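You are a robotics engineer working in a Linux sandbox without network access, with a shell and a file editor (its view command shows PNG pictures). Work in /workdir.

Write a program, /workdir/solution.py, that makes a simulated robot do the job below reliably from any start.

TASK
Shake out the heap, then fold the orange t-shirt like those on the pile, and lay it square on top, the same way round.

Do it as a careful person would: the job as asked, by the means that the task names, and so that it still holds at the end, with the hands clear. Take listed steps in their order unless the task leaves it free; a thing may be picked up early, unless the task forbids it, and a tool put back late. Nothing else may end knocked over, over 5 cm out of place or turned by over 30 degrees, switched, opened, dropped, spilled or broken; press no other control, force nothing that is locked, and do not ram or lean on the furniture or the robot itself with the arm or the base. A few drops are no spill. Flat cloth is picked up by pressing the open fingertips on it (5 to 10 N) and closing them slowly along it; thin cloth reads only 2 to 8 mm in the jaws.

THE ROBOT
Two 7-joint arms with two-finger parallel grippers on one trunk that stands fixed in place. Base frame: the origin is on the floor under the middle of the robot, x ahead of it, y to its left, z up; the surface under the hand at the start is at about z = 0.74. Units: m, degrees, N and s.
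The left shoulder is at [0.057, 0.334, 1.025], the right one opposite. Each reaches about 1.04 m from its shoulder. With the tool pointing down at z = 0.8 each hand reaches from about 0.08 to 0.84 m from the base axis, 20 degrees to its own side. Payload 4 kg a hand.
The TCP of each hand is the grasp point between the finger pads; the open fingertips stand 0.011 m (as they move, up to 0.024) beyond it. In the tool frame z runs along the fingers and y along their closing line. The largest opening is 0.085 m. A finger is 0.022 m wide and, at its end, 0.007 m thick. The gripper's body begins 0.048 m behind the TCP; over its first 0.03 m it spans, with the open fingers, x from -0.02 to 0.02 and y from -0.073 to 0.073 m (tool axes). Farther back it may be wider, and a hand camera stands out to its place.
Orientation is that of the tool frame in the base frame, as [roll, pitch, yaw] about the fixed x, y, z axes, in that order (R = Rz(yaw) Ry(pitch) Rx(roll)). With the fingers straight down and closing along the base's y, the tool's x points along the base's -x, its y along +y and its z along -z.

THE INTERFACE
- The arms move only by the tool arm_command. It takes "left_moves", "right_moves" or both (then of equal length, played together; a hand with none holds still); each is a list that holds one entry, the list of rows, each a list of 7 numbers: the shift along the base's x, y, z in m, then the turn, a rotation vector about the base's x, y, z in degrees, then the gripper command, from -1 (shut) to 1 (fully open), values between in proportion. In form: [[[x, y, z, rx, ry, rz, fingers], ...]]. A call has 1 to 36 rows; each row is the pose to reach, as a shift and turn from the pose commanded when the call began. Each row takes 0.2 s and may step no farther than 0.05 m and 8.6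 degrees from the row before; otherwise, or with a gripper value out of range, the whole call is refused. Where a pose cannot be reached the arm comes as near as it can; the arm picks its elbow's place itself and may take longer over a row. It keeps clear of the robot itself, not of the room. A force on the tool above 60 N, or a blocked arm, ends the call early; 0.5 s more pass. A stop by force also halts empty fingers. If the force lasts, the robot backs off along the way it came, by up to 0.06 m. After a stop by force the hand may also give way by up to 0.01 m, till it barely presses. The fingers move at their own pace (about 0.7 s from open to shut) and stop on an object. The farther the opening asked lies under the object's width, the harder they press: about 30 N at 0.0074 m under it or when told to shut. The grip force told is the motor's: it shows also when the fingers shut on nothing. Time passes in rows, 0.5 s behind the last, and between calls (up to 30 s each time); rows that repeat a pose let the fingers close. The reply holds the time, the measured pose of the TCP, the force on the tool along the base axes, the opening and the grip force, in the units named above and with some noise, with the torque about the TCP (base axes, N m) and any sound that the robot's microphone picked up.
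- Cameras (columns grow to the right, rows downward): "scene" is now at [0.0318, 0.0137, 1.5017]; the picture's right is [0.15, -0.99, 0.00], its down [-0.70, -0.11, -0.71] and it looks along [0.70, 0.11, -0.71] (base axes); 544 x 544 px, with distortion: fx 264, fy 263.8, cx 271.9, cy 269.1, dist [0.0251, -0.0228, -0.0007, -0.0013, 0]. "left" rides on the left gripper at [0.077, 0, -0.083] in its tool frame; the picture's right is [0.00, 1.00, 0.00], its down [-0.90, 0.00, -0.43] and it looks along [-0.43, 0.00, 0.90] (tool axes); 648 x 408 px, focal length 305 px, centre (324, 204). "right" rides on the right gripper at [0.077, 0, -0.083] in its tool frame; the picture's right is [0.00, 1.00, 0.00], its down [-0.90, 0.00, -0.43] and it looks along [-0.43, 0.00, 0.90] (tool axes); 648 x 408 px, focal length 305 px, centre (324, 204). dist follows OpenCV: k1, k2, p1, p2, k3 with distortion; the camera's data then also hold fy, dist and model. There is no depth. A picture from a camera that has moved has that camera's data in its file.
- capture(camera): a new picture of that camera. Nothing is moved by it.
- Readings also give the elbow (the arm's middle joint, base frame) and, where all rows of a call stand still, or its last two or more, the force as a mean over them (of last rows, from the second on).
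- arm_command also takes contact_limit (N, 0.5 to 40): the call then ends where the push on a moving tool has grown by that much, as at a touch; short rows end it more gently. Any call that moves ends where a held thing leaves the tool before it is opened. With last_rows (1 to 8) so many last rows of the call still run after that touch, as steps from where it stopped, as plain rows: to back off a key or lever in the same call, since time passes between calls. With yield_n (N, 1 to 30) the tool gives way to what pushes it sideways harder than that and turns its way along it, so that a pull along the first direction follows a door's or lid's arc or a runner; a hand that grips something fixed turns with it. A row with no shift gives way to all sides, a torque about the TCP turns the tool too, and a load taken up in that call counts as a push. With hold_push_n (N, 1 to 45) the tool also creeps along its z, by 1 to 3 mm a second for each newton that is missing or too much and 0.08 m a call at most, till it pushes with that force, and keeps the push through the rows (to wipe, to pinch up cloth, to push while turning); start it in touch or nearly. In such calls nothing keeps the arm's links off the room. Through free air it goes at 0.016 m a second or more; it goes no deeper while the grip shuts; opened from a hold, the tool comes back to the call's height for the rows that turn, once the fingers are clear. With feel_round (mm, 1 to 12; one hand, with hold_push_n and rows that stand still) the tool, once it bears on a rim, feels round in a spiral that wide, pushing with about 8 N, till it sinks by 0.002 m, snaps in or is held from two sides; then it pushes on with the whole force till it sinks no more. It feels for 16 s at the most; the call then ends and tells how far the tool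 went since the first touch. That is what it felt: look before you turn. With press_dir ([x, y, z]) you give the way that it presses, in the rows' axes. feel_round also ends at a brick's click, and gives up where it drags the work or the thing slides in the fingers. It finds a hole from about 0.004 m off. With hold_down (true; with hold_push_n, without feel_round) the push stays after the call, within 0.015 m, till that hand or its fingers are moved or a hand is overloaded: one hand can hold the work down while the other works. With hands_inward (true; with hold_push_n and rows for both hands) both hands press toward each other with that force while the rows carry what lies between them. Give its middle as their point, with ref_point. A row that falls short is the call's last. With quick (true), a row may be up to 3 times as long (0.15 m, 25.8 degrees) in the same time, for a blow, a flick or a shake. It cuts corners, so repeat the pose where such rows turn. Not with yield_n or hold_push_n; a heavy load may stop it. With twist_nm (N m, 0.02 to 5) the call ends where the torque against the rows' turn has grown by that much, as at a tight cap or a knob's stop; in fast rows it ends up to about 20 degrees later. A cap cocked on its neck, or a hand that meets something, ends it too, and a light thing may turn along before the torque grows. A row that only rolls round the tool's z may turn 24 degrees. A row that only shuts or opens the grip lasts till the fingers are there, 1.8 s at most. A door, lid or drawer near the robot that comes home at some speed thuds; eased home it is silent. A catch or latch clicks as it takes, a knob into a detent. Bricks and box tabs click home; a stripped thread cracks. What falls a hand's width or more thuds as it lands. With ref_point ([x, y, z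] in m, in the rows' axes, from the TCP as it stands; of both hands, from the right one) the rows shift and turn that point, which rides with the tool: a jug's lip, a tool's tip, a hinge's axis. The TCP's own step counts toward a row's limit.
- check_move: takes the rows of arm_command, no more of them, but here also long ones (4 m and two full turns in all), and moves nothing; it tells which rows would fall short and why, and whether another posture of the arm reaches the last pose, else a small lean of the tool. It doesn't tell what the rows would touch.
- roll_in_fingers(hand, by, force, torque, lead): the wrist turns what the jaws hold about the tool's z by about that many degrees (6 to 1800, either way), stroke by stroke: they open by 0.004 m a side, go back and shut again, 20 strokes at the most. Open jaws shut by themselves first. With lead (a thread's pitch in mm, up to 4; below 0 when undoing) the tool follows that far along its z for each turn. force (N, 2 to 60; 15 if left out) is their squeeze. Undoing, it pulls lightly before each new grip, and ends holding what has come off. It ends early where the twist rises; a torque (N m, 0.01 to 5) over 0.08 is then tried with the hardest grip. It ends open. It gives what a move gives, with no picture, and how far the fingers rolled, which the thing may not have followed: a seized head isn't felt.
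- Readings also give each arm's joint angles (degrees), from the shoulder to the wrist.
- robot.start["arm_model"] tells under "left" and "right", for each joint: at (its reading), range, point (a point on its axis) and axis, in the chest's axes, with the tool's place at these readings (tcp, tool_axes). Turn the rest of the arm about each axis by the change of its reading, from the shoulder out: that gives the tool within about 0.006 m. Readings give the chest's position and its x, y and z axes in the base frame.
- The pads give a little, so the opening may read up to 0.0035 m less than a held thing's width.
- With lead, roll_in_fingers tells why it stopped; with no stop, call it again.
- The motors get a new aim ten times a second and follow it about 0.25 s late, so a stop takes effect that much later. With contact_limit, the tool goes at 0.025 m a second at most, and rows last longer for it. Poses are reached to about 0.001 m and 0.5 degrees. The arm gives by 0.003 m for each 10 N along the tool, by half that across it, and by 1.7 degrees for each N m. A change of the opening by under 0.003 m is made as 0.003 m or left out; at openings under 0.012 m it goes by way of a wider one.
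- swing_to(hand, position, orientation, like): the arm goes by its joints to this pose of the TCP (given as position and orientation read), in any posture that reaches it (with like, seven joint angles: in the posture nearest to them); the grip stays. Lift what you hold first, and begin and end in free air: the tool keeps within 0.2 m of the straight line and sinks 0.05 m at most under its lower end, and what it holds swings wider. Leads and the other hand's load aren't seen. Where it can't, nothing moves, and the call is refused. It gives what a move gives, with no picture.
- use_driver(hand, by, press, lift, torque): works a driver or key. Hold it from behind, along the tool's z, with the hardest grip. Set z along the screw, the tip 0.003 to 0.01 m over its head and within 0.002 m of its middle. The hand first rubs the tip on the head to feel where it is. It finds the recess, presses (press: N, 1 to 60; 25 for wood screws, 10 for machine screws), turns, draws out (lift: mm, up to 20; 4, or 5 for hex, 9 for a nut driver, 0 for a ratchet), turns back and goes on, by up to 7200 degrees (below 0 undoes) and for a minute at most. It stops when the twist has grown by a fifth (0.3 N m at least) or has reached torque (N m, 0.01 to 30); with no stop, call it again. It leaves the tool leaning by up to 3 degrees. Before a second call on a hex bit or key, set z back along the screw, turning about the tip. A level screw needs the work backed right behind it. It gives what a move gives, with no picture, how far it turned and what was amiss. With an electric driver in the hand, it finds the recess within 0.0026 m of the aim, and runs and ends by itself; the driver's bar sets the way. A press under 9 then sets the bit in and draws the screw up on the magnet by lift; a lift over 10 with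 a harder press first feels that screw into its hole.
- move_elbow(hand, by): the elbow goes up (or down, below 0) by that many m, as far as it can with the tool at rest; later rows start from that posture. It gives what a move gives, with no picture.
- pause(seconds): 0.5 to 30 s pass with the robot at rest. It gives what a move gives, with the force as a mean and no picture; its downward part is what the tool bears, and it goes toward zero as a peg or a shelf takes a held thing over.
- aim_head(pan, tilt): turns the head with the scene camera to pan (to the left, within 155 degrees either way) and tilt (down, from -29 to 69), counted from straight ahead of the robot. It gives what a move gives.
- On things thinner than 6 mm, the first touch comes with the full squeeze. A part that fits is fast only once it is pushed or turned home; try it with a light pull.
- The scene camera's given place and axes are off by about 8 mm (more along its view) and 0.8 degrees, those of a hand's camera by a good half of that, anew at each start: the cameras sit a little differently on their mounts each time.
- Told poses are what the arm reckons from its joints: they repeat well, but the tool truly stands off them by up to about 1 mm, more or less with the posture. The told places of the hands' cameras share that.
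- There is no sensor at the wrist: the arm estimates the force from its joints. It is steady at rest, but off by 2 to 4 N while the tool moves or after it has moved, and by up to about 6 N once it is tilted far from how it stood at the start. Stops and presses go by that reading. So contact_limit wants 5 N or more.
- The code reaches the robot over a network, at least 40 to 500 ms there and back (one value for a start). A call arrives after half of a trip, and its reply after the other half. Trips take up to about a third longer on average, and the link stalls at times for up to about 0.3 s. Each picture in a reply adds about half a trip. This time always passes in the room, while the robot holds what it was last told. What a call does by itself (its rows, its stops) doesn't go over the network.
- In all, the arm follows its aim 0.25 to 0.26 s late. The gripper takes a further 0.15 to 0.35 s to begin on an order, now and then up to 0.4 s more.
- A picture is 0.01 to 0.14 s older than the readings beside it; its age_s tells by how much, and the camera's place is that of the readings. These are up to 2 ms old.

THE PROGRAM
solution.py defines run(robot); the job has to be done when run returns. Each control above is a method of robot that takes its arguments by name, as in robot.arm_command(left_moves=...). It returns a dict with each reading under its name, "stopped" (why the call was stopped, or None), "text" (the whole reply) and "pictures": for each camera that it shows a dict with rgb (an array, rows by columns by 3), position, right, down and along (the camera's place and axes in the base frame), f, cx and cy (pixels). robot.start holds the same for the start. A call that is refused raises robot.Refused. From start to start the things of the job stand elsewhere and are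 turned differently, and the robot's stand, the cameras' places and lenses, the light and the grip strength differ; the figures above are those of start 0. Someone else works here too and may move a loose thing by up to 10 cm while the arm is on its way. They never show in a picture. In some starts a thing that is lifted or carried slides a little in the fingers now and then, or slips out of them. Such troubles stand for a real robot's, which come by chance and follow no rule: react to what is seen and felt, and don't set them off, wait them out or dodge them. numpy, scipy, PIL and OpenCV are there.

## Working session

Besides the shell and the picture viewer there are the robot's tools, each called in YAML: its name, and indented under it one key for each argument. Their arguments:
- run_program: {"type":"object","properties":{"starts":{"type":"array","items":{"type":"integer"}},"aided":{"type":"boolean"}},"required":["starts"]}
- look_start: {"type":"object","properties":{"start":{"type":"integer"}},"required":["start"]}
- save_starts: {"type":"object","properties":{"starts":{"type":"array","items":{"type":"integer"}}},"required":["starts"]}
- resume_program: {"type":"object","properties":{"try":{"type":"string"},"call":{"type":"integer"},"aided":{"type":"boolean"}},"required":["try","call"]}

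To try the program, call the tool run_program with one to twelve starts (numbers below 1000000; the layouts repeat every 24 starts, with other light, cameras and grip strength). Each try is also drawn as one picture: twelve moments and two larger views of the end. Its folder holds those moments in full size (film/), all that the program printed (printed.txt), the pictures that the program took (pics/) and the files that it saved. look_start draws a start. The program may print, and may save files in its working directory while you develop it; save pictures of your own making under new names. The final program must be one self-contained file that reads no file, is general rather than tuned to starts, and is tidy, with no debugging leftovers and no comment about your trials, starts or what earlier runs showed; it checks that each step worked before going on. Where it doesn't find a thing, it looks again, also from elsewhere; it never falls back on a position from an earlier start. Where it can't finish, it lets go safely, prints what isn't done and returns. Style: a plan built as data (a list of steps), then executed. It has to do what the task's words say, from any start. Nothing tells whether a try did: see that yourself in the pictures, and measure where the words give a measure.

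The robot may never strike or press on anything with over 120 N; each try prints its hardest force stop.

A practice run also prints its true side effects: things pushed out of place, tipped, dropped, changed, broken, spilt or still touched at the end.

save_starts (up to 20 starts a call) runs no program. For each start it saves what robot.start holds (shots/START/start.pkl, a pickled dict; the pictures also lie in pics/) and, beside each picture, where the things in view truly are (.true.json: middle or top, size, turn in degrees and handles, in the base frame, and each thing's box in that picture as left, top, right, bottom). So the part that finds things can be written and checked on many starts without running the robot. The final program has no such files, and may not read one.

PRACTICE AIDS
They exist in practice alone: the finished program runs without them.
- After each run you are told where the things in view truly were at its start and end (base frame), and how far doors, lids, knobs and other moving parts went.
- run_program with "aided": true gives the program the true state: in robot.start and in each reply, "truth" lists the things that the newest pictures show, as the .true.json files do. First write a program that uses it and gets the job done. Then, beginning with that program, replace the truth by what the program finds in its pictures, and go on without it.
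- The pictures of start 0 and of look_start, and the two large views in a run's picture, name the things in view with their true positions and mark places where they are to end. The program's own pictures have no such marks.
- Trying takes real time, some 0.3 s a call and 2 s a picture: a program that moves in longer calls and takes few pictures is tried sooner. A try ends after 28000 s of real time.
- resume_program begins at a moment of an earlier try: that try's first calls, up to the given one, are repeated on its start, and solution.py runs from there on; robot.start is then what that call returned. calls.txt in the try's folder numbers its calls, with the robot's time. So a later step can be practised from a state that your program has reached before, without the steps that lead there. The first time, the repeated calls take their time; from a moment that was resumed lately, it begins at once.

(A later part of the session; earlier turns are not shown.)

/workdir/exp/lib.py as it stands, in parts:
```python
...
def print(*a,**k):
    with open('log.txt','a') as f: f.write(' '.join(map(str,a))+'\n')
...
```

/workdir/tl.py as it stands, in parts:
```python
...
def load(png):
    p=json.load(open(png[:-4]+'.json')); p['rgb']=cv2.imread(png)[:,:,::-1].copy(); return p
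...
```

```bash
cd /workdir; cat src/f_steps.py; cat src/x1.py; cat src/dev.py; cat src/t2.py; cat src/mk.sh src/res.sh
```

```text
# -------------------------------------------------------------------- steps

def note_pile(job, pile):
    job.pile = pile
    job.pile_edge = pile.corners()[:, 1].min()


def survey(job):
    """Find the pile and the table's edge, and learn how the cameras sit."""
    for hand in HANDS:
        job.arms.unwind(hand)
    for pan, tilt in ((0, 52), (25, 52), (-25, 52), (0, 38), (0, 65)):
        job.robot.aim_head(pan=pan, tilt=tilt)
        pile = find_pile(job.picture("scene"))
        if pile is not None:
            break
    else:
        raise Setback("the pile is not in view")
    job.robot.aim_head(pan=heading([0.6, pile.centre[1] - 0.35]), tilt=52)
    job.mounts = {}
    pictures = [job.picture("scene")]
    for hand in HANDS:
        side = SIDE[hand]
        target = above([max(pile.centre[0] + 0.05, 0.58), pile.centre[1] - 0.2 + 0.06 * side], 0.02)
        for yaw, lean, distance in ((60 * side, 25, 0.42), (0, 0, 0.36), (0, 30, 0.46), (-70 * side, 30, 0.42)):
            job.go({hand: view_pose(hand, target, distance, yaw, lean)}, hold=1)
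            pictures.append(job.picture(hand))
        job.park([hand])
    job.mounts, matches = fit_mounts(pictures)
    picture = job.picture("scene")
    pile = find_pile(picture)
    if matches < 100 or pile is None:
        raise Setback("the cameras' pictures do not agree")
    note_pile(job, pile)
    job.front = find_front_edge(picture, pile)
    job.near = max(job.front + 0.04, 0.32)
    job.middle = job.pile_edge - 0.34
    log("pile", pile.centre, heading(pile.up), pile.width, pile.length, "front", job.front, matches)


def pick_up(job):
    """Get the shirt into one hand, by a tip."""
    if len(job.holding()) == 1 and job.hold:
        return
    job.let_go(HANDS)
    job.park()
    heap = job.shirt(job.picture("scene"), 0.02)
    offsets = heap.outline - heap.centre
    best = np.argmax(np.linalg.norm(offsets, axis=1) + 0.3 * offsets[:, 1])
    hand = "left" if heap.outline[best][1] > job.middle - 0.1 else "right"
    job.take_tip(hand, heap.outline[best], unit(offsets[best]))
    job.hem_hand = hand if job.hold == "side" else OTHER[hand]


def shake_out(job):
    """Shake the shirt in one hand, trail it over the table and take its far tip in the other."""
    hand = job.holding()[0]
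    side, free = SIDE[hand], OTHER[hand]
    x = max(job.front + 0.26, 0.5)
    start, end = (job.middle - 0.06, job.middle + 0.38) if hand == "left" else (job.middle + 0.18, job.middle - 0.28)
    if job.arms.aim[free][0][2] < HOME[free][2] - 0.01 or job.arms.opening[free] < WIDE:
        job.park([free])
    job.go({hand: grip_pose(np.maximum(job.arms.tips(hand), [-1, -1, TABLE + 0.18]), job.arms.yaw(hand))},
           {hand: grip_pose(above([x, start], 0.6), 30 * side)})
    job.shake([hand])
    job.arms.wait(0.8)
    job.go({hand: grip_pose(above([x, start + 0.72 * (end - start)], 0.28), 50 * side)},
           {hand: grip_pose(above([x, end], 0.24), 50 * side)}, step=0.035)
    tail = job.shirt(job.picture("scene"), 0.01)
    truth(job, "trail")
    offsets = tail.outline - [x, end]
    far = np.argmax(np.linalg.norm(offsets, axis=1) * (side * offsets[:, 1] < 0))
    job.take_tip(free, tail.outline[far], unit(offsets[far]))
    job.hold, job.hem_hand = ("diagonal", hand) if job.hem_hand == hand or job.hold == "hem" else ("slant", free)


def open_out(job):
    """Go from corner to corner, until the shirt lies spread on its back with its hem to the left."""
    flips = 0
    for _ in range(9):
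        job.spread()
        log("span", job.hold, job.span)
        job.span -= 0.01
        job.lay(0.5, 0.02, splay=25)
        kept, free = job.hem_hand, OTHER[job.hem_hand]
        job.let_go([free])
        job.park([free])
        shirt = job.shirt(job.picture("scene"), 0.006)
        truth(job, "laid")
        side = FarSide(shirt)
        log("side", shirt.area, side.found, side.reach, side.up @ side.out, shirt.shows_print(), FarSide(shirt, "right").found)
        if side.found or job.hold == "side" and kept == "left":
            if side.found and flips and shirt.shows_print():
                job.let_go([kept])
                job.park([kept])
                return
            flips += 1
            job.let_go([kept])
            job.hold, job.hem_hand = None, "left"
            job.take_tip("left", side.corner, unit([1, 1]))
            job.hold = "side"
            if side.found:
                if not job.pinch({"right": pinch_pose("right", side.shoulder - 0.014 * side.up, across(side.up), 0.04, -45)}):
                    raise Setback("the fingers did not get hold of the cloth")
            else:
                job.take_tip("right", shirt.outermost([1, -0.5]), unit([1, -0.5]))
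        else:
            way = unit([1, SIDE[kept] * (1.0 if job.hold == "side" else 0.55)])
            corner = shirt.outermost(way)
            if corner[0] - job.near < 0.15:
                job.hold = None
                raise Setback("the shirt is still tangled")
            job.take_tip(free, corner, way)
            job.hold, job.hem_hand = ("side", kept) if job.hold in ("hem", "diagonal") else ("hem", "left")
    raise Setback("the shirt did not come to lie flat")


def fold_first_side(job):
    """Lift the shirt along one fold line and lay it on its front, with that side folded over the back."""
    shirt = job.shirt(job.picture("scene"))
    truth(job, "flat")
    side = FarSide(shirt)
    if not side.found or not shirt.shows_print():
        raise Setback("the shirt does not lie flat")
    chest = np.median(shirt.print_points(), axis=0)
    up = unit(chest + FOLDED_WIDTH / 2 * side.out - side.hem_fold)
    ends = {"left": side.hem_fold, "right": shirt.edge(side.hem_fold, up)}
    log("flat", ends, side.top_fold, chest, np.linalg.norm(ends["left"] - ends["right"]))
    if not job.pinch({h: pinch_pose(h, ends[h] + SIDE[h] * 0.016 * up, across(up), 0.035, -90 * SIDE[h]) for h in HANDS}):
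        raise Setback("the fingers did not get hold of the cloth")
    job.carry(job.lane(job.near + 0.26), 0.45, 0, (-90, 90))
    job.shake(HANDS)
    job.stretch(0.42)
    snap(job, "hang1")
    job.lay(0.37, 0.006, yaws=(-90, 90))
    job.set_down(TOWARD_ROBOT)
    job.park()


def fold_second_side(job):
    """Take the far side by its hem corner and its sleeve, and turn it over the back."""
    shirt = job.shirt(job.picture("scene"), 0.006)
    truth(job, "fold1")
    edge = np.array([shirt.edge(job.lane(job.near + 0.1) + [0, y], TOWARD_ROBOT) for y in np.linspace(-0.15, 0.15, 15)])
    slope, offset = np.polyfit(edge[:, 1], edge[:, 0], 1)
    origin, out = np.array([offset, 0]), unit([1, -slope])
    side, left = FarSide(shirt), across(out)
    edges = {"left": shirt.edge(side.corner - 0.018 * left, out), "right": shirt.edge(side.sleeve + 0.02 * left, out)}
    log("second", origin, heading(out), side.found, side.reach, edges, [(e - origin) @ out for e in edges.values()])
    if not job.pinch({h: pinch_pose(h, edges[h] - 0.008 * out, out, 0.04, -90 * SIDE[h]) for h in HANDS}):
        raise Setback("the fingers did not get hold of the cloth")
    flaps = {h: (job.arms.tips(h)[:2] - origin) @ out - FOLDED_WIDTH - 0.008 for h in HANDS}
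    job.turn_over({h: job.arms.tips(h)[:2] - 2 * flaps[h] * out for h in HANDS}, flaps, out, 0.012)
    snap(job, "laid2")
    job.set_down(-out)
    job.park()


def fold_in_half(job):
    """Draw the folded strip toward the pile by its hem, and turn the hem over onto the shoulders."""
    shirt = job.shirt(job.picture("scene"), 0.008)
    truth(job, "fold2")
    strip = fit_box(shirt, direction(-90))
    up = job.up = strip.up
    hem = {h: shirt.edge(strip.at(0, -0.08 * SIDE[h]), -up) for h in HANDS}
    lengths = {h: (shirt.edge(hem[h], up) - hem[h]) @ up for h in HANDS}
    log("strip", strip.centre, heading(up), strip.width, strip.length, hem, lengths, np.abs(strip.outside(shirt.outline)).mean())
    if not job.pinch({h: pinch_pose(h, hem[h] + 0.006 * up, up, 0.036, 0, 0.001, 15 * SIDE[h]) for h in HANDS}):
        raise Setback("the fingers did not get hold of the cloth")
    pull = job.pile_edge + 0.05 - max(job.arms.tips(h)[1] for h in HANDS)
    job.go(*[job.shifted(HANDS, [*(-part * pull * up), height]) for part, height in ((0.3, 0.09), (1, 0.16))], step=0.025)
    shirt = job.shirt(job.picture("scene"), 0.008)
    truth(job, "pulled")
    shoulders = {h: shirt.edge(hem[h], up) for h in HANDS}
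    fold = np.mean([s @ up for s in shoulders.values()]) - FOLDED_LENGTH + 0.012
    flaps = {h: lengths[h] - 0.024 - (shoulders[h] @ up - fold) for h in HANDS}
    ends = {h: hem[h] + (fold + flaps[h] - hem[h] @ up) * up for h in HANDS}
    log("half", shoulders, fold, flaps, ends)
    job.turn_over(ends, flaps, -up, 0.018, 15)
    job.hem = min(end @ up for end in ends.values()) + 0.024
    job.set_down(up, 0.024)
    job.park()


def stack(job):
    """Lift the folded shirt by its open end and lay it on the pile, front up."""
    note_pile(job, find_pile(job.picture("scene"), job.pile.centre) or job.pile)
    truth(job, "fold3")
    shirt = job.shirt(job.picture("scene"), 0.012)
    shirt = job.shirt(job.look("right", shirt.centre, 0.4), 0.012)
    truth(job, "close3")
    packet, pile = fit_box(shirt, job.up), job.pile
    up = packet.up
    shoulders = {h: shirt.edge(packet.at(0, -0.08 * SIDE[h]), up) for h in HANDS}
    inner = min(job.hem - packet.centre @ job.up, *[(s - packet.centre) @ up for s in shoulders.values()]) - 0.026
    outer = {h: (shoulders[h] - packet.centre) @ up + 0.007 for h in HANDS}
    hang = packet.length / 2 + inner
    log("packet", packet.centre, heading(up), packet.width, packet.length, inner, outer, "pile", pile.centre, heading(pile.up), pile.width, pile.length)
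    if not job.pinch({h: pinch_pose(h, packet.at((inner + outer[h]) / 2, -0.08 * SIDE[h]), up, min(outer[h] - inner, WIDE),
                                    0, 0.002, 15 * SIDE[h]) for h in HANDS}):
        raise Setback("the fingers did not get hold of the cloth")
    turn = heading(pile.up)
    yaws = (turn - 90,) * 2
    job.carry(np.array([job.near + 0.15, job.pile_edge - 0.15]), PILE_HEIGHT + hang + 0.06, turn, yaws, 15)

    def at(along, height):
        return job.line(pile.at(0.003 - FOLDED_LENGTH / 2 + along, 0), PILE_HEIGHT + height, turn, yaws, 15)

    job.go(at(0, hang + 0.04), hold=3)
    snap(job, "over")
    job.go(at(0.01, hang + 0.01), at(0.55 * hang, 0.65 * hang), at(0.95 * hang, 0.05), at(hang + 0.015, 0.018), step=0.025)
    snap(job, "laid4")
    job.set_down(pile.up, 0.05)
    job.park()
    job.look("left", pile.centre, 0.4); truth(job, "close4"); job.park(["left"])
    snap(job, "done")

def half_old(job):
    shirt = job.shirt(job.picture("scene"), 0.008)
    strip = fit_box(shirt, direction(90))
    up = job.up = strip.up
    hem = {h: shirt.edge(strip.at(0, 0.082 * SIDE[h]), -up) for h in HANDS}
    if not job.pinch({h: pinch_pose(h, hem[h] + 0.006 * up, up, 0.036, 0, 0.001, 12 * SIDE[h]) for h in HANDS}):
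        raise Setback("the fingers did not get hold of the cloth")
    fold = np.mean([shirt.edge(hem[h], up) @ up for h in HANDS]) - FOLDED_LENGTH + 0.012
    flaps = {h: fold - hem[h] @ up - 0.024 for h in HANDS}
    ends = {h: hem[h] + (fold + flaps[h] - hem[h] @ up) * up for h in HANDS}
    job.turn_over(ends, flaps, -up, 0.018, 12)
    job.set_down(up, 0.024)
    job.park()

def stack(job):
    """Lift the folded shirt by its fold and lay it on the pile, front up."""
    shirt = job.shirt(job.picture("scene"), 0.012)
    shirt = job.shirt(job.look("right", shirt.centre, 0.4), 0.012)
    truth(job, "close3")
    packet, pile = fit_box(shirt, job.up), job.pile
    up = packet.up
    folds = {h: shirt.edge(packet.at(0, -0.08 * SIDE[h]), -up) for h in HANDS}
    log("packet", packet.centre, heading(up), packet.width, packet.length, folds, "pile", pile.centre, heading(pile.up), pile.width, pile.length)
    if not job.pinch({h: pinch_pose(h, folds[h] + 0.013 * up, up, 0.046, 0, 0.002, -15 * SIDE[h] * np.sign(up[1])) for h in HANDS}):
        raise Setback("the fingers did not get hold of the cloth")
    turn, hang = heading(pile.up), packet.length - 0.03
    yaws = [job.arms.yaw(h) + turn - job.held_line()[1] for h in HANDS]
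    job.carry(np.array([pile.centre[0], job.pile_edge - 0.1]), PILE_HEIGHT + hang + 0.06, turn, yaws, 15)
    snap(job, "hang4")

    def at(along, height):
        return job.line(pile.at(0.003 - FOLDED_LENGTH / 2 + 0.025 + along, 0), PILE_HEIGHT + height, turn, yaws, 15)

    job.go(at(hang + 0.015, hang + 0.045), hold=3)
    snap(job, "over")
    job.go(at(hang + 0.01, hang + 0.025), at(0.5 * hang, 0.62 * hang), at(0.1 * hang, 0.05), at(0, 0.02), step=0.025)
    snap(job, "laid4")
    job.set_down(-pile.up, 0.025)
    job.park()
    job.look("left", pile.centre, 0.4); truth(job, "close4")

import time as _time, pickle as _pickle, traceback as _tb
_T0=_time.time(); _N=[0]
def log(*a):
    with np.printoptions(precision=4,suppress=True,linewidth=250):
        with open('log.txt','a') as f: f.write(' '.join(f'{x:.4f}' if isinstance(x,float) else str(x) for x in a)+'\n')
def note(arms,tag):
    r=arms.state
    log(f"[{_time.time()-_T0:5.0f}s clk {r['clock']:.1f}] {tag}", *[f"{h[0]}:{np.round(arms.position(h),3).tolist()} F{r[h+'_force']} g{r[h+'_finger_gap']:.4f}" for h in HANDS], (r['stopped'] or '')[:60])
def dump(**k):
    _N[0]+=1; _pickle.dump(k,open(f'dump{_N[0]:02d}.pkl','wb'))
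class Spy:
    def __init__(s,r): s._r=r; s.start=r.start; s.Refused=r.Refused; s.truth=r.start.get('truth'); s.n=0; s.pics=0
    def __getattr__(s,n):
        def f(**k):
            s.n+=1; out=getattr(s._r,n)(**k)
            if n=='capture': s.truth=out.get('truth'); s.pics+=1
            else:
                with open('text.txt','a') as g: g.write(f"#{s.n} {n} "+' | '.join(l for l in out['text'].split('\n') if not any(w in l for w in('torque','force:','gap:','chest','head pan','truth')))[:1200]+'\n')
            return out
        return f
def truth(job,tag):
    note(job.arms,f'#{job.robot.n} pic{job.robot.pics} '+tag)
    for t in job.robot.truth or []:
        if t.get('name')=='orange t-shirt': log('    T',{k:v for k,v in t.items() if k not in('name','box','centre')})
def snap(job,tag):
    job.picture('scene'); truth(job,tag)
def save_job(job):
    _pickle.dump({k:v for k,v in job.__dict__.items() if k in('mounts','front','near','pile_edge','middle','span','hem','hem_hand','hold','up')}|{'pile':job.pile.__dict__},open('job.pkl','wb'))
def restore(robot,d):
    job=Job(Spy(robot)); J=_pickle.loads(d); p=J.pop('pile'); job.__dict__.update(J); job.pile=Box(p['centre'],p['up'],p['width'],p['length']); save_job(job); return job
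def play(job,steps):
    try:
        for s in steps: note(job.arms,f'== #{job.robot.n} '+s.__name__); s(job); save_job(job)
    except Setback as e: note(job.arms,'SETBACK '+str(e))
    except Exception: log(_tb.format_exc())
    note(job.arms,f'end #{job.robot.n}')
def run(robot):
    job=Job(Spy(robot))
    steps=[survey,pick_up,shake_out,open_out,fold_first_side,fold_second_side,fold_in_half,stack]; i=0; fails=0
    while i<len(steps) and fails<3 and job.arms.state['clock']<(220 if i<4 else 500):
        try:
            note(job.arms,f'== #{job.robot.n} '+steps[i].__name__); steps[i](job); i+=1; save_job(job)
        except Setback as e:
            note(job.arms,'SETBACK '+str(e)); fails+=1+9*(i>3); i=min(i,1)
        except Exception: log(_tb.format_exc()); return
    note(job.arms,f'end #{job.robot.n}')
#!/bin/bash
cd /workdir/src; cat a_motion.py b_vision.py c_find.py e_job.py f_steps.py dev.py $1 > ../solution.py; python -c "exec(open('/workdir/solution.py').read())"
#!/bin/bash
# res.sh run "python statements using job"
cd /workdir/src; python - "$1" "$2" <<'P'
import sys
d=open(f'/workdir/runs/{sys.argv[1]}/job.pkl','rb').read()
open('t9.py','w').write(f'def run(robot):\n    job=restore(robot,{d!r})\n    {sys.argv[2]}\n')
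P
./mk.sh t9.py
```

```bash
cd /workdir; cat mrun.py mock.py; cat vw.py; cat ld.py; cat /tmp/v2.py; ls runs | tail -30
```

```text
import sys,pickle; sys.path.insert(0,'/workdir')
from mock import *
import os; os.chdir('/tmp')
exec(open('/workdir/solution.py').read())
V=len(sys.argv)>2
def log(*a):
    if V: print('     ',*a)
note=snap=truth=lambda *a:None
HALF=np.array([[0.18,0.0],[0.18,0.28],[0.235,0.258],[0.285,0.345],[0.18,0.405],[0.065,0.445]]); PAT=np.vstack([HALF,HALF[::-1]*[-1,1]])
def patch(poly,mark=None):
    p=dict(S['pictures']['scene'],camera='scene'); sh=top_view(p); sh.seen[:]=True; sh.rgb[:]=120
    px=lambda P:np.int32(np.round((sh.origin[:2]-P)/sh.cell))[:,::-1]
    cv2.fillPoly(sh.rgb,[px(poly)],(200,80,20))
    if mark is not None: cv2.circle(sh.rgb,px(mark[None])[0].tolist(),12,(40,30,30),-1)
    return patches(sh)[0]
def sim(s):
    _,f,px,py,yaw=pickle.load(open('/workdir/layouts.pkl','rb'))[s]
    r=Mock(); job=Job(r); job.picture=lambda c:dict(S['pictures']['scene'],camera='scene')
    note_pile(job,Box([px,py],direction(yaw),0.205,0.235)); job.front=f; n=job.near=max(f+0.04,0.32); m=job.middle=job.pile_edge-0.34
    global find_pile; find_pile=lambda *a:None
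    for h in HANDS: job.arms.unwind(h)
    job.arms.opening={h:SHUT for h in HANDS}; job.span=0.44; job.go(job.line(job.lane(f+0.3),0.2,splay=15)); r.reset()
    job.hold,job.hem_hand='slant','right'
    def stretch(most): job.span=min(most,next(spans))
    spans=iter([.48,.33,.39,.38,.4]); job.stretch=stretch
    sidel=lambda mark:patch(np.array([n+0.16,m+0.21])+PAT*[1,-1],np.array([n+.16,m-.09]) if mark else None)
    lays=iter([patch(np.array([[n,m+.24],[n,m-.24],[n+.25,m-.1]])),patch(np.array([n-.02,m])+PAT[:,::-1]*[1,.8]),sidel(0),sidel(1)])
    cur=[None]; ol=job.lay
    def lay(*a,**k): ol(*a,**k); cur[0]=next(lays,None); r.report(f'{s} lay')
    job.lay=lay; job.shirt=lambda *a:cur[0]
    open_out(job); fold_first_side(job)
    cur[0]=patch(np.array([n-0.015,m+.216])+np.vstack([HALF+[0.106,0],[[0,0.43],[0,0]]])*[1,-1]); fold_second_side(job); r.report('second')
    strip=np.array([n-0.015,m+.216])+np.array([[0,0],[0.21,0],[0.21,0.43],[0.17,0.445],[0.04,0.445],[0,0.43]])*[1,-1]
    seq=iter([patch(strip),patch(strip+[0,0.27])]); job.shirt=lambda *a:next(seq); fold_in_half(job); r.report('half')
    pk=strip+[0,0.27]; pk[:2,1]-=0.2; job.shirt=lambda *a:patch(pk); stack(job); r.report('stack')
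for s in eval(sys.argv[1]):
    try: sim(s)
    except Setback as e: print(s,'SETBACK',e)
import numpy as np, sys
sys.path.insert(0,'/workdir')
from kin import M, CH, S, fk as _fk, ik
from scipy.spatial.transform import Rotation as Rot
def rod(a,t):
    K=np.array([[0,-a[2],a[1]],[a[2],0,-a[0]],[-a[1],a[0],0]]); return np.eye(3)+np.sin(t)*K+(1-np.cos(t))*K@K
MM={h:{k:np.array(v,float) for k,v in M[h].items() if k in('point','axis','at','tcp','tool_axes','range')} for h in('left','right')}
def fkj(h,q):
    m=MM[h]; R=np.eye(3); t=np.zeros(3); P=[];A=[]
    for i in range(7):
        p=m['point'][i]; P.append(R@p+t+CH); A.append(R@m['axis'][i])
        Ri=rod(m['axis'][i]/np.linalg.norm(m['axis'][i]),np.radians(q[i]-m['at'][i])); t=t+R@(p-Ri@p); R=R@Ri
    x=R@m['tcp']+t+CH; P=np.array(P);A=np.array(A)
    return x,R@m['tool_axes'].T,P,np.vstack([np.cross(A,x-P).T,A.T])
def track(h,q,p,R):
    lo,hi=MM[h]['range'].T; q=q.copy()
    for it in range(30):
        x,Q,P,J=fkj(h,q); e=np.r_[p-x,Rot.from_matrix(R@Q.T).as_rotvec()]
        if np.linalg.norm(e)<3e-4: break
        d=J.T@np.linalg.solve(J@J.T+2e-4*np.eye(6),e); d*=min(1,0.06/np.abs(d).max())
        q=np.clip(q+np.degrees(d),lo,hi)
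    return q,np.linalg.norm(e[:3]),P,x,Q
class Mock:
    class Refused(Exception): pass
    def __init__(s):
        s.q={h:np.array(S[h+'_joint angles'],float) for h in('left','right')}; s.g={h:0.085 for h in s.q}; s.clock=0; s.reset(); s.start=s.reply()
    def reset(s): s.lo={h:np.full(7,999.) for h in s.q}; s.hi={h:np.full(7,-999.) for h in s.q}; s.err=0; s.near=9; s.rad=9
    def reply(s):
        r={'clock':s.clock,'stopped':None,'text':''}
        for h,q in s.q.items():
            x,Q,P,J=fkj(h,q); r[h+'_position']=x; r[h+'_orientation']=Rot.from_matrix(Q).as_euler('xyz',degrees=True); r[h+'_force']=[0,0,0]
            r[h+'_finger_gap']=max(s.g[h],0.003); r[h+'_joint angles']=q.copy(); r[h+'_elbow']=P[3]
        return r
    def body(s,h):
        x,Q,P,J=fkj(h,s.q[h]); z=Q[:,2]
        pts=[(p,0.047) for a,b in((P[1],P[3]),(P[3],P[5]),(P[5],x-0.1*z)) for p in np.linspace(a,b,8)]
        pts+=[(x-0.063*z+k*Q[:,1],0.022) for k in(-.05,0,.05)]+[(x+Q@[0.077,k,-0.095],0.02) for k in (-.03,0,.03)]+[(x,0.015)]
        return np.array([p for p,r in pts]),np.array([r for p,r in pts])
    def arm_command(s,left_moves=None,right_moves=None,**k):
        mv={h:m[0] for h,m in(('left',left_moves),('right',right_moves)) if m}; o={h:fkj(h,s.q[h])[:2] for h in mv}
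        for i in range(len(next(iter(mv.values())))):
            for h in mv:
                r=mv[h][i]; s.q[h],e,*_=track(h,s.q[h],o[h][0]+r[:3],Rot.from_rotvec(r[3:6],degrees=True).as_matrix()@o[h][1]); s.g[h]=(r[6]+1)/2*0.085
                if e>0.01 and s.err<=0.01: print('   short',h,np.round(o[h][0]+r[:3],2),np.round(s.q[h]),np.round((Rot.from_rotvec(r[3:6],degrees=True).as_matrix()@o[h][1])[:,2],2))
                s.err=max(s.err,e); s.lo[h]=np.minimum(s.lo[h],s.q[h]); s.hi[h]=np.maximum(s.hi[h],s.q[h])
            (a,ra),(b,rb)=s.body('left'),s.body('right')
            D=np.linalg.norm(a[:,None]-b[None],axis=2)-ra[:,None]-rb[None]
            if D.min()<0.02 and s.near>=0.02: i_,j_=np.unravel_index(D.argmin(),D.shape); print('   near',i_,j_,np.round(a[-1],2),np.round(b[-1],2),np.round(a[i_],2))
            s.near=min(s.near,(np.linalg.norm(a[:,None]-b[None],axis=2)-ra[:,None]-rb[None]).min())
            s.rad=min(s.rad,np.linalg.norm(np.vstack([a,b])[:,:2],axis=1).min()); s.clock+=0.2
        s.clock+=0.7; return s.reply()
    def swing_to(s,hand,position,orientation,like):
        s.q[hand],e=ik(hand,np.array(position),Rot.from_euler('xyz',orientation,degrees=True).as_matrix(),np.array(like,float),w=3e-3); s.clock+=3; return s.reply()
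    def pause(s,seconds): return s.reply()
    def report(s,tag):
        f=lambda h:' '.join(f'{s.lo[h][i]:.0f}:{s.hi[h][i]:.0f}' for i in range(7)) if s.lo[h][0]<900 else '-'
        print(f'{tag:10s} err{s.err*1000:3.0f} near{s.near:.3f} rad{s.rad:.2f} L {f("left")} | R {f("right")}'); s.reset()
"""vw.py run_glob tags [mode] [cols]: tiles of the scene pictures at tagged moments; tag:r = raw crop"""
import sys,re,glob,pickle,os; sys.path.insert(0,'/workdir')
from tl import *
for f in 'a_motion b_vision'.split(): exec(open(f'/workdir/src/{f}.py').read())
runs=[d for g in sys.argv[1].split(',') for d in sorted(glob.glob('/workdir/runs/'+g),key=lambda d:int(re.search(r'start(\d+)',d).group(1)))]
tags=sys.argv[2].split(','); cols=int(sys.argv[3]); res=float(sys.argv[4]) if len(sys.argv)>4 else 0.002
ims=[]
for d in runs:
    J=pickle.load(open(d+'/job.pkl','rb')); L=open(d+'/log.txt').read().split('\n'); files=sorted(glob.glob(d+'/pics/*_scene.png'))
    for i,l in enumerate(L):
        m=re.search(r'\] #(\d+) pic(\d+) (\w+)',l)
        if not m: continue
        for t in tags:
            if t.split(':')[0]!=m.group(3): continue
            allp=sorted(f for f in glob.glob(d+'/pics/*.png') if not os.path.basename(f).startswith('000'))
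            f=allp[int(m.group(2))-1+(not glob.glob(d+'/pics/000*'))]; p=load(f); cam=f[:-4].split('_')[-1]; p=remounted(p,J['mounts'][cam])
            T=eval(L[i+1][6:]) if L[i+1].startswith('    T') else {}
            if t.endswith(':r'):
                c=project(p,T.get('centre',T.get('neck',[0.55,J['middle'],0.9]))) if 0 else project(p,np.mean(T['own_corners'],0) if T else [0.55,J['middle'],0.95])
                x,y=np.clip(np.int32(c)-110,0,544-220); im=cv2.resize(p['rgb'][y:y+220,x:x+220],None,fx=0.0027/res,fy=0.0027/res,interpolation=cv2.INTER_CUBIC)
            else:
                if t.endswith(':p'): c=J['pile']['centre']; xr=(c[0]-.2,c[0]+.2); yr=(c[1]-.2,c[1]+.2); z=0.79; r=res*0.4/0.6
                else: xr=(0.27,0.87); yr=(J['middle']-.33,J['middle']+.33); z=0.745; r=res
                im=ortho(p,z,xr,yr,r)
                for k,q in enumerate(T.get('own_corners',[])+([T['neck']] if T else [])):
                    cv2.circle(im,(int((yr[1]-q[1])/r),int((xr[1]-q[0])/r)),3,[(0,255,0),(0,255,0),(0,120,255),(0,120,255),(255,255,255)][k],-1)
            ims.append(lab(im,f"{d.split('start')[1]} {m.group(3)} #{m.group(1)} {T.get('lies_open','')}"))
save('/workdir/view/a.png',tile(ims,cols))
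"""offline loader: shirts(runglob, tag) yields (name, job-like, picture, truth)"""
import sys,re,glob,pickle,os; sys.path.insert(0,'/workdir')
from tl import *
for f in 'a_motion b_vision c_find'.split(): exec(open(f'/workdir/src/{f}.py').read())
def moments(globs,tags):
    runs=[d for g in globs.split(',') for d in sorted(glob.glob('/workdir/runs/'+g),key=lambda d:int(re.search(r'start(\d+)',d).group(1)))]
    for d in runs:
        if not os.path.exists(d+'/job.pkl'): continue
        J=pickle.load(open(d+'/job.pkl','rb')); L=open(d+'/log.txt').read().split('\n')
        allp=sorted(f for f in glob.glob(d+'/pics/*.png') if not os.path.basename(f).startswith('000'))
        for i,l in enumerate(L):
            m=re.search(r'\] #(\d+) pic(\d+) (\w+)',l)
            if m and m.group(3) in tags.split(','):
                f=allp[int(m.group(2))-1+(not glob.glob(d+'/pics/000*'))]; cam=f[:-4].split('_')[-1]
                p=dict(remounted(load(f),J['mounts'][cam]),camera=cam)
                T=eval(L[i+1][6:]) if L[i+1].startswith('    T') else {}
                yield f"{d.split('/')[-1].replace('_start','.')}#{m.group(1)}",J,p,T
def shirt_in(J,p,h=0.004):
    b=J['pile']; pile=Box(b['centre'],b['up'],b['width'],b['length'])
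    return [q for q in patches(top_view(p,h),without=pile,least=0.002) if abs(q.centre[1]-J['middle'])<0.5][0]
def draw(name,J,p,T,pts=(),r=0.002,lines=()):
    xr=(J['near']-0.06,J['near']+0.58); yr=(J['middle']-.33,J['middle']+.33); im=ortho(p,0.744,xr,yr,r)
    px=lambda q:(int((yr[1]-q[1])/r),int((xr[1]-q[0])/r))
    if T: cv2.circle(im,px(T['neck']),2,(255,255,255),-1)
    for l in lines: cv2.polylines(im,[np.int32([px(q) for q in l])],False,(0,255,255),1)
    for k,q in enumerate(pts): cv2.circle(im,px(q),3,[(0,255,0),(0,120,255),(255,255,0),(255,0,255),(0,0,0)][k%5],-1)
    return lab(im,name)
import sys,time; sys.path.insert(0,'/workdir')
import ld
from ld import *
out=[]; ld.log=lambda *a:out.append(' '.join(f'{x:.3f}' if isinstance(x,float) else str(x) for x in a))
D=pickle.load(open('/tmp/D.pkl','rb')); ims=[]; wrong=0
for d in D:
    T=d['T']; H=np.array(T['own_corners'][:2])[:,:2]; ta=heading(np.array(T['neck'][:2])-H.mean(0))
    s=shirt_in(d['J'],d['p']); t=time.time(); L=Layout(s,direction(90*round(ta/90))); e=(heading(L.up)-ta+180)%360-180
    if abs(e)>40: print('WRONG',d['n'],e)
    if L.chest is not None and L.up@[1,-1]>0.3:
        out.clear()
        try: f=L.fold_line()
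        except Setback as x: f=None; out.append(str(x))
        nk=s.neck(L.chest,L.up) or []
        print(d['n'],f is not None,*out,round(time.time()-t,2))
        ims.append(draw(d['n'],d['J'],d['p'],T,[L.corner(-1,1)[0],L.corner(0.5,1)[0],*nk],0.0028,[f] if f else []))
save('/workdir/view/a.png',tile(ims,8))
009_start8
010_start10
010_start3
011_start0
011_start1
011_start10
011_start13
011_start16
011_start2
011_start21
011_start23
011_start3
011_start5
011_start7
011_start8
012_start8
013_start8
014_start0
014_start12
014_start14
014_start15
014_start16
014_start18
014_start2
014_start20
014_start21
014_start22
014_start23
014_start4
015_start8
```

View /workdir/view/a.png

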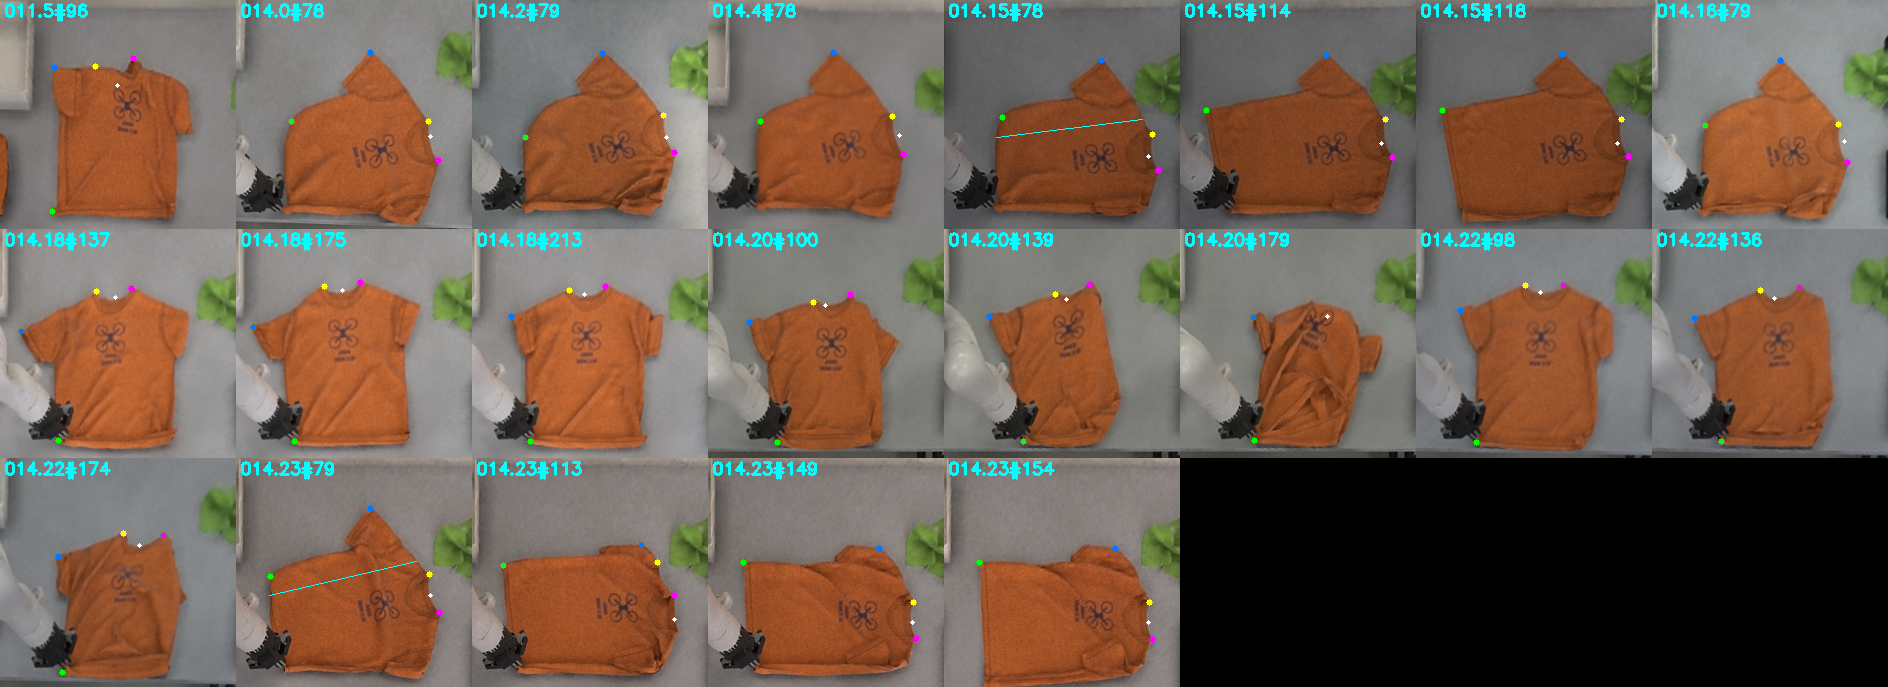

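```bash
cd /workdir; for s in 15 23 18 0; do echo "== $s"; grep -E "stretch|span|SETBACK|==" runs/014_start$s/log.txt | cut -c1-200; done; python -c "
import pickle;L=pickle.load(open('layouts.pkl','rb'))
for l in L: print([round(float(x),3) for x in l])"
```

```text
== 15
[    0s clk 0.0] == #0 survey l:[0.514, 0.176, 1.003] F[0.0, 0.0, 0.0] g0.0853 r:[0.424, -0.178, 1.08] F[0.0, 0.0, 0.0] g0.0853 
[   93s clk 61.6] == #26 pick_up l:[0.5, 0.45, 1.03] F[0.5, -0.7, 0.0] g0.0853 r:[0.499, -0.451, 1.03] F[-0.9, 1.8, -2.3] g0.0853 
[  160s clk 79.4] == #34 shake_out l:[0.546, 0.048, 0.767] F[0.4, 1.8, 3.7] g0.0043 r:[0.5, -0.45, 1.03] F[0.2, 1.3, -0.8] g0.0853 
[  497s clk 103.1] == #43 open_out l:[0.5, 0.17, 1.005] F[0.2, 0.6, -1.1] g0.0043 r:[0.473, -0.159, 0.766] F[-2.4, 0.0, 6.0] g0.0049 
[  695s clk 115.8] stretch l:[0.571, 0.046, 1.357] F[0.7, -1.6, 0.2] g0.0043 r:[0.567, -0.46, 1.359] F[-1.1, 3.5, -1.5] g0.0041 
span slant 0.4723
[ 1217s clk 151.4] stretch l:[0.571, -0.029, 1.356] F[0.4, -2.7, -0.8] g0.0032 r:[0.568, -0.384, 1.359] F[0.9, 4.7, -1.9] g0.0041 stopped in row 5 (right hand): the force on the tool changed
span hem 0.3200
[ 1904s clk 186.5] stretch l:[0.571, 0.018, 1.357] F[1.1, -4.7, 0.5] g0.0027 r:[0.567, -0.43, 1.36] F[-0.9, 3.0, -0.9] g0.0043 stopped in row 7 (left hand): the force on the tool changed 
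span side 0.4144
[ 2605s clk 227.0] stretch l:[0.573, -0.015, 1.355] F[1.0, -4.5, 0.5] g0.0041 r:[0.567, -0.398, 1.358] F[0.2, 4.8, -2.4] g0.0011 stopped in row 4 (right hand): the force on the tool changed
span side 0.3498
[ 3418s clk 270.8] stretch l:[0.571, 0.007, 1.357] F[1.4, -4.1, 0.6] g0.0027 r:[0.568, -0.419, 1.359] F[-2.4, 4.0, -0.4] g0.0041 stopped in row 7 (left hand): the force on the tool changed 
span side 0.3915
[ 3679s clk 292.0] == #117 fold_first_side l:[0.502, 0.451, 1.03] F[0.5, 0.2, -0.3] g0.0853 r:[0.5, -0.451, 1.03] F[0.6, -1.4, -0.3] g0.0853 
[ 4198s clk 326.9] == #129 fold_second_side l:[0.5, 0.45, 1.03] F[0.4, 0.0, 0.0] g0.0853 r:[0.5, -0.451, 1.03] F[0.1, 1.4, -1.3] g0.0853 
[ 4343s clk 345.0] == #137 fold_in_half l:[0.5, 0.45, 1.03] F[-0.6, -0.1, -0.2] g0.0848 r:[0.5, -0.452, 1.031] F[-2.4, 0.4, -1.9] g0.0853 
[ 4593s clk 368.8] == #146 stack l:[0.5, 0.449, 1.03] F[-0.1, 0.2, 0.1] g0.0853 r:[0.5, -0.452, 1.031] F[-0.9, 0.0, -1.4] g0.0848 
== 23
[    0s clk 0.0] == #0 survey l:[0.511, 0.183, 1.005] F[0.0, 0.0, 0.0] g0.0853 r:[0.457, -0.294, 1.08] F[0.0, 0.0, 0.0] g0.0853 
[   86s clk 56.2] == #25 pick_up l:[0.5, 0.449, 1.031] F[0.9, -4.2, -1.7] g0.0853 r:[0.499, -0.451, 1.029] F[0.9, 0.3, -0.3] g0.0853 
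[  141s clk 73.3] == #33 shake_out l:[0.467, 0.004, 0.767] F[1.3, -2.3, 4.3] g0.0036 r:[0.5, -0.45, 1.03] F[1.8, 0.5, -0.6] g0.0853 
[  521s clk 97.6] == #42 open_out l:[0.5, 0.144, 1.005] F[1.0, -1.1, -0.7] g0.0032 r:[0.44, -0.157, 0.766] F[-0.4, -0.6, 9.9] g0.0056 
[  765s clk 110.8] stretch l:[0.571, 0.02, 1.357] F[1.1, -4.0, -1.9] g0.0032 r:[0.566, -0.483, 1.358] F[0.8, 3.8, -0.4] g0.0043 
span slant 0.4689
[ 1454s clk 148.9] stretch l:[0.57, -0.061, 1.356] F[0.8, -3.5, -2.7] g0.0032 r:[0.568, -0.401, 1.359] F[1.6, 3.5, 0.2] g0.0043 stopped in row 7 (right hand): the force on the tool changed
[ 1477s clk 150.3] stretch l:[0.57, -0.059, 1.356] F[1.6, -5.9, -2.0] g0.0032 r:[0.567, -0.402, 1.36] F[0.2, 2.9, -0.8] g0.0043 stopped in row 2 (left hand): the force on the tool changed 
span hem 0.3070
[ 2153s clk 183.8] stretch l:[0.575, -0.036, 1.355] F[1.7, -1.8, -0.9] g0.0028 r:[0.568, -0.427, 1.358] F[2.3, 0.7, -0.8] g0.0036 stopped in row 4 (left hand): the force on the tool changed 
[ 2195s clk 186.2] stretch l:[0.574, -0.012, 1.355] F[2.6, -4.0, -0.8] g0.0028 r:[0.567, -0.452, 1.359] F[1.7, 2.9, 0.1] g0.0036 stopped in row 4 (left hand): the force on the tool changed 
span side 0.4062
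[ 3013s clk 229.2] stretch l:[0.572, -0.024, 1.356] F[1.5, -4.5, -3.0] g0.0041 r:[0.566, -0.437, 1.359] F[2.4, 2.4, 1.0] g0.0036 stopped in row 5 (left hand): the force on the tool changed 
span side 0.3801
[ 3689s clk 270.8] stretch l:[0.573, -0.012, 1.357] F[1.4, -3.7, -1.9] g0.0036 r:[0.568, -0.449, 1.358] F[2.1, 2.2, -0.4] g0.0041 stopped in row 5 (right hand): the force on the tool changed
span side 0.4039
[ 4219s clk 314.9] stretch l:[0.572, -0.013, 1.356] F[2.4, -5.7, -1.0] g0.0041 r:[0.566, -0.449, 1.36] F[0.9, 3.8, 0.3] g0.0032 stopped in row 4 (left hand): the force on the tool changed 
span side 0.4036
[ 4674s clk 357.1] stretch l:[0.572, -0.017, 1.356] F[3.4, -5.9, -2.1] g0.0032 r:[0.568, -0.446, 1.359] F[2.1, 3.5, -0.2] g0.0041 stopped in row 5 (left hand): the force on the tool changed 
span side 0.3960
[ 4910s clk 382.6] == #153 fold_first_side l:[0.5, 0.449, 1.03] F[2.9, -2.1, 0.0] g0.0848 r:[0.5, -0.452, 1.03] F[2.3, 0.0, 0.3] g0.0853 
[ 5069s clk 398.6] stretch l:[0.573, -0.02, 1.213] F[2.7, -2.1, -1.4] g0.0032 r:[0.573, -0.444, 1.214] F[1.9, 1.8, -1.1] g0.0028 
[ 5185s clk 414.0] == #165 fold_second_side l:[0.5, 0.45, 1.03] F[0.7, -2.3, -0.1] g0.0853 r:[0.499, -0.452, 1.03] F[1.8, 1.3, -1.1] g0.0853 
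[ 5325s clk 434.3] == #173 fold_in_half l:[0.5, 0.45, 1.03] F[1.4, -2.6, -0.4] g0.0848 r:[0.499, -0.452, 1.03] F[1.0, 0.7, 1.3] g0.0853 
[ 5519s clk 458.9] == #182 stack l:[0.501, 0.45, 1.03] F[1.4, -1.9, 1.1] g0.0853 r:[0.5, -0.452, 1.03] F[2.1, 0.2, -0.3] g0.0853 
== 18
[    0s clk 0.0] == #0 survey l:[0.426, 0.174, 1.106] F[0.0, 0.0, 0.0] g0.0853 r:[0.481, -0.252, 1.079] F[0.0, 0.0, 0.0] g0.0853 
[   96s clk 64.6] == #26 pick_up l:[0.5, 0.45, 1.03] F[-0.2, 0.2, -0.4] g0.0853 r:[0.5, -0.45, 1.03] F[-1.6, 1.2, -0.5] g0.0853 
[  159s clk 80.6] == #34 shake_out l:[0.481, 0.122, 0.766] F[-0.8, -0.9, 5.6] g0.0040 r:[0.5, -0.45, 1.031] F[1.3, -1.4, -1.4] g0.0853 
[  502s clk 105.4] == #43 open_out l:[0.502, 0.195, 1.005] F[-0.8, -0.7, 0.0] g0.0032 r:[0.551, -0.05, 0.767] F[-1.5, 1.0, 5.2] g0.0052 
[  750s clk 120.0] stretch l:[0.571, 0.058, 1.357] F[-2.3, -6.4, 1.1] g0.0032 r:[0.568, -0.42, 1.359] F[1.4, 1.3, 1.0] g0.0036 stopped in row 13 (left hand): the force on the tool changed
span slant 0.4425
[ 1273s clk 156.8] stretch l:[0.573, -0.033, 1.356] F[-2.6, -5.5, -0.3] g0.0027 r:[0.568, -0.33, 1.359] F[0.4, 0.8, 1.2] g0.0036 stopped in row 5 (right hand): the force on the tool changed
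[ 1316s clk 159.0] SETBACK the cloth slipped out of the fingers l:[0.574, 0.002, 1.355] F[-2.3, -2.3, 0.6] g0.0004 r:[0.568, -0.366, 1.358] F[0.2, -0.2, 1.0] g0.0036 stopped in row 4 (left hand): the 
[ 1316s clk 159.0] == #60 pick_up l:[0.574, 0.002, 1.355] F[-2.3, -2.3, 0.6] g0.0004 r:[0.568, -0.366, 1.358] F[0.2, -0.2, 1.0] g0.0036 stopped in row 4 (left hand): the held thing left the tool; 
[ 1316s clk 159.0] == #60 shake_out l:[0.574, 0.002, 1.355] F[-2.3, -2.3, 0.6] g0.0004 r:[0.568, -0.366, 1.358] F[0.2, -0.2, 1.0] g0.0036 stopped in row 4 (left hand): the held thing left the tool; 
[ 1829s clk 188.7] == #70 open_out l:[0.561, -0.1, 0.765] F[-1.5, -1.0, 2.3] g0.0036 r:[0.502, -0.464, 1.004] F[-0.1, 0.7, -0.6] g0.0036 
[ 2033s clk 200.4] stretch l:[0.572, 0.071, 1.358] F[-1.5, -3.6, 0.2] g0.0036 r:[0.568, -0.434, 1.359] F[0.5, 0.8, -0.1] g0.0032 
span diagonal 0.4716
[ 2840s clk 237.9] stretch l:[0.571, 0.029, 1.358] F[-2.3, -5.2, -0.2] g0.0040 r:[0.568, -0.392, 1.358] F[-0.5, 2.6, 0.1] g0.0036 stopped in row 8 (right hand): the force on the tool changed
span side 0.3869
[ 3634s clk 276.3] stretch l:[0.573, 0.071, 1.356] F[-1.8, -4.8, 0.7] g0.0036 r:[0.567, -0.434, 1.359] F[0.6, 1.4, 1.8] g0.0032 
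span hem 0.4715
[ 4180s clk 311.9] stretch l:[0.572, 0.002, 1.356] F[-2.4, -6.4, 0.3] g0.0036 r:[0.569, -0.366, 1.359] F[1.5, 3.1, 0.6] g0.0036 stopped in row 7 (left hand): the force on the tool changed 
span side 0.3337
[ 4658s clk 355.4] stretch l:[0.572, -0.012, 1.357] F[-3.1, -6.9, -0.5] g0.0040 r:[0.568, -0.35, 1.36] F[0.7, 3.8, -0.4] g0.0040 stopped in row 5 (left hand): the force on the tool changed 
span side 0.3038
[ 5174s clk 400.0] stretch l:[0.572, 0.058, 1.358] F[-2.3, -6.0, 0.2] g0.0036 r:[0.568, -0.42, 1.359] F[0.6, 3.3, 1.0] g0.0044 stopped in row 5 (left hand): the force on the tool changed 
span side 0.4452
[ 5561s clk 445.4] stretch l:[0.571, 0.004, 1.358] F[-1.5, -5.7, 0.2] g0.0036 r:[0.568, -0.368, 1.359] F[0.6, 2.8, 1.4] g0.0027 stopped in row 4 (left hand): the force on the tool changed 
span side 0.3366
[ 5897s clk 488.6] stretch l:[0.574, 0.053, 1.357] F[-2.0, -5.7, 0.1] g0.0040 r:[0.567, -0.415, 1.359] F[-0.4, 0.9, 0.3] g0.0044 stopped in row 5 (right hand): the force on the tool changed
span side 0.4361
[ 6257s clk 533.9] stretch l:[0.571, 0.002, 1.356] F[-1.5, -6.8, 0.6] g0.0036 r:[0.569, -0.366, 1.359] F[-0.4, 1.6, 0.4] g0.0036 stopped in row 4 (left hand): the force on the tool changed 
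span side 0.3337
[ 6490s clk 567.4] SETBACK the shirt did not come to lie flat l:[0.644, 0.018, 0.767] F[-2.2, -0.9, 3.2] g0.0032 r:[0.708, -0.267, 0.767] F[-0.2, -0.4, 2.4] g0.0120 
== 0
[    0s clk 0.0] == #0 survey l:[0.468, 0.277, 1.053] F[0.0, 0.0, 0.0] g0.0851 r:[0.522, -0.15, 1.013] F[0.0, 0.0, 0.0] g0.0851 
[   88s clk 55.9] == #26 pick_up l:[0.5, 0.45, 1.03] F[0.3, 1.0, 0.0] g0.0851 r:[0.499, -0.451, 1.03] F[0.0, -0.5, -0.5] g0.0851 
[  151s clk 71.7] == #34 shake_out l:[0.59, 0.146, 0.768] F[0.9, -0.2, 5.5] g0.0049 r:[0.5, -0.45, 1.03] F[0.2, 1.2, 0.1] g0.0851 
[  432s clk 94.6] == #43 open_out l:[0.544, 0.243, 1.005] F[-0.2, 1.1, -0.6] g0.0043 r:[0.485, -0.069, 0.766] F[-1.0, -0.5, 6.8] g0.0059 
[  617s clk 107.1] stretch l:[0.576, 0.117, 1.359] F[-0.5, -3.5, 2.4] g0.0049 r:[0.572, -0.386, 1.359] F[2.9, 3.8, 1.9] g0.0049 
span slant 0.4688
[ 1125s clk 139.9] stretch l:[0.576, 0.032, 1.357] F[-3.0, -1.1, 2.6] g0.0032 r:[0.574, -0.301, 1.358] F[1.7, 2.3, 1.7] g0.0043 stopped in row 6 (left hand): the force on the tool changed 
span hem 0.2974
[ 1725s clk 172.8] stretch l:[0.577, 0.085, 1.358] F[-0.9, -1.4, 1.5] g0.0032 r:[0.572, -0.354, 1.359] F[2.2, 3.5, 1.3] g0.0043 stopped in row 7 (left hand): the force on the tool changed 
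span side 0.4051
[ 2425s clk 211.7] stretch l:[0.576, 0.012, 1.357] F[-2.4, -1.5, 1.5] g0.0049 r:[0.574, -0.281, 1.359] F[3.2, 2.5, 1.8] g0.0036 stopped in row 3 (left hand): the force on the tool changed 
span side 0.2566
[ 2966s clk 238.9] SETBACK the right hand fell short l:[0.666, -0.037, 0.769] F[0.0, 0.9, 6.6] g0.0043 r:[0.622, -0.152, 0.876] F[0.7, 0.8, -0.2] g0.0403 
[0.0, 0.296, 0.512, 0.344, 10.7]
[1.0, 0.25, 0.445, 0.195, 5.128]
[2.0, 0.244, 0.459, 0.223, -13.058]
[3.0, 0.204, 0.426, 0.313, 4.92]
[4.0, 0.194, 0.427, 0.256, 2.429]
[5.0, 0.214, 0.428, 0.35, -0.463]
[6.0, 0.306, 0.527, 0.317, -3.819]
[7.0, 0.286, 0.464, 0.192, -3.807]
[8.0, 0.298, 0.525, 0.375, 12.72]
[9.0, 0.236, 0.433, 0.351, -9.806]
[10.0, 0.324, 0.544, 0.283, 8.638]
[11.0, 0.278, 0.512, 0.335, -7.712]
[12.0, 0.248, 0.461, 0.313, -3.413]
[13.0, 0.332, 0.494, 0.187, -6.94]
[14.0, 0.28, 0.466, 0.222, 0.323]
[15.0, 0.208, 0.436, 0.261, 11.468]
[16.0, 0.264, 0.498, 0.153, 2.867]
[17.0, 0.332, 0.516, 0.232, -8.046]
[18.0, 0.242, 0.451, 0.267, -4.734]
[19.0, 0.304, 0.539, 0.207, 3.77]
[20.0, 0.29, 0.49, 0.269, 2.433]
[21.0, 0.35, 0.572, 0.344, 5.569]
[22.0, 0.344, 0.552, 0.282, -4.271]
[23.0, 0.198, 0.39, 0.217, -7.046]
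```

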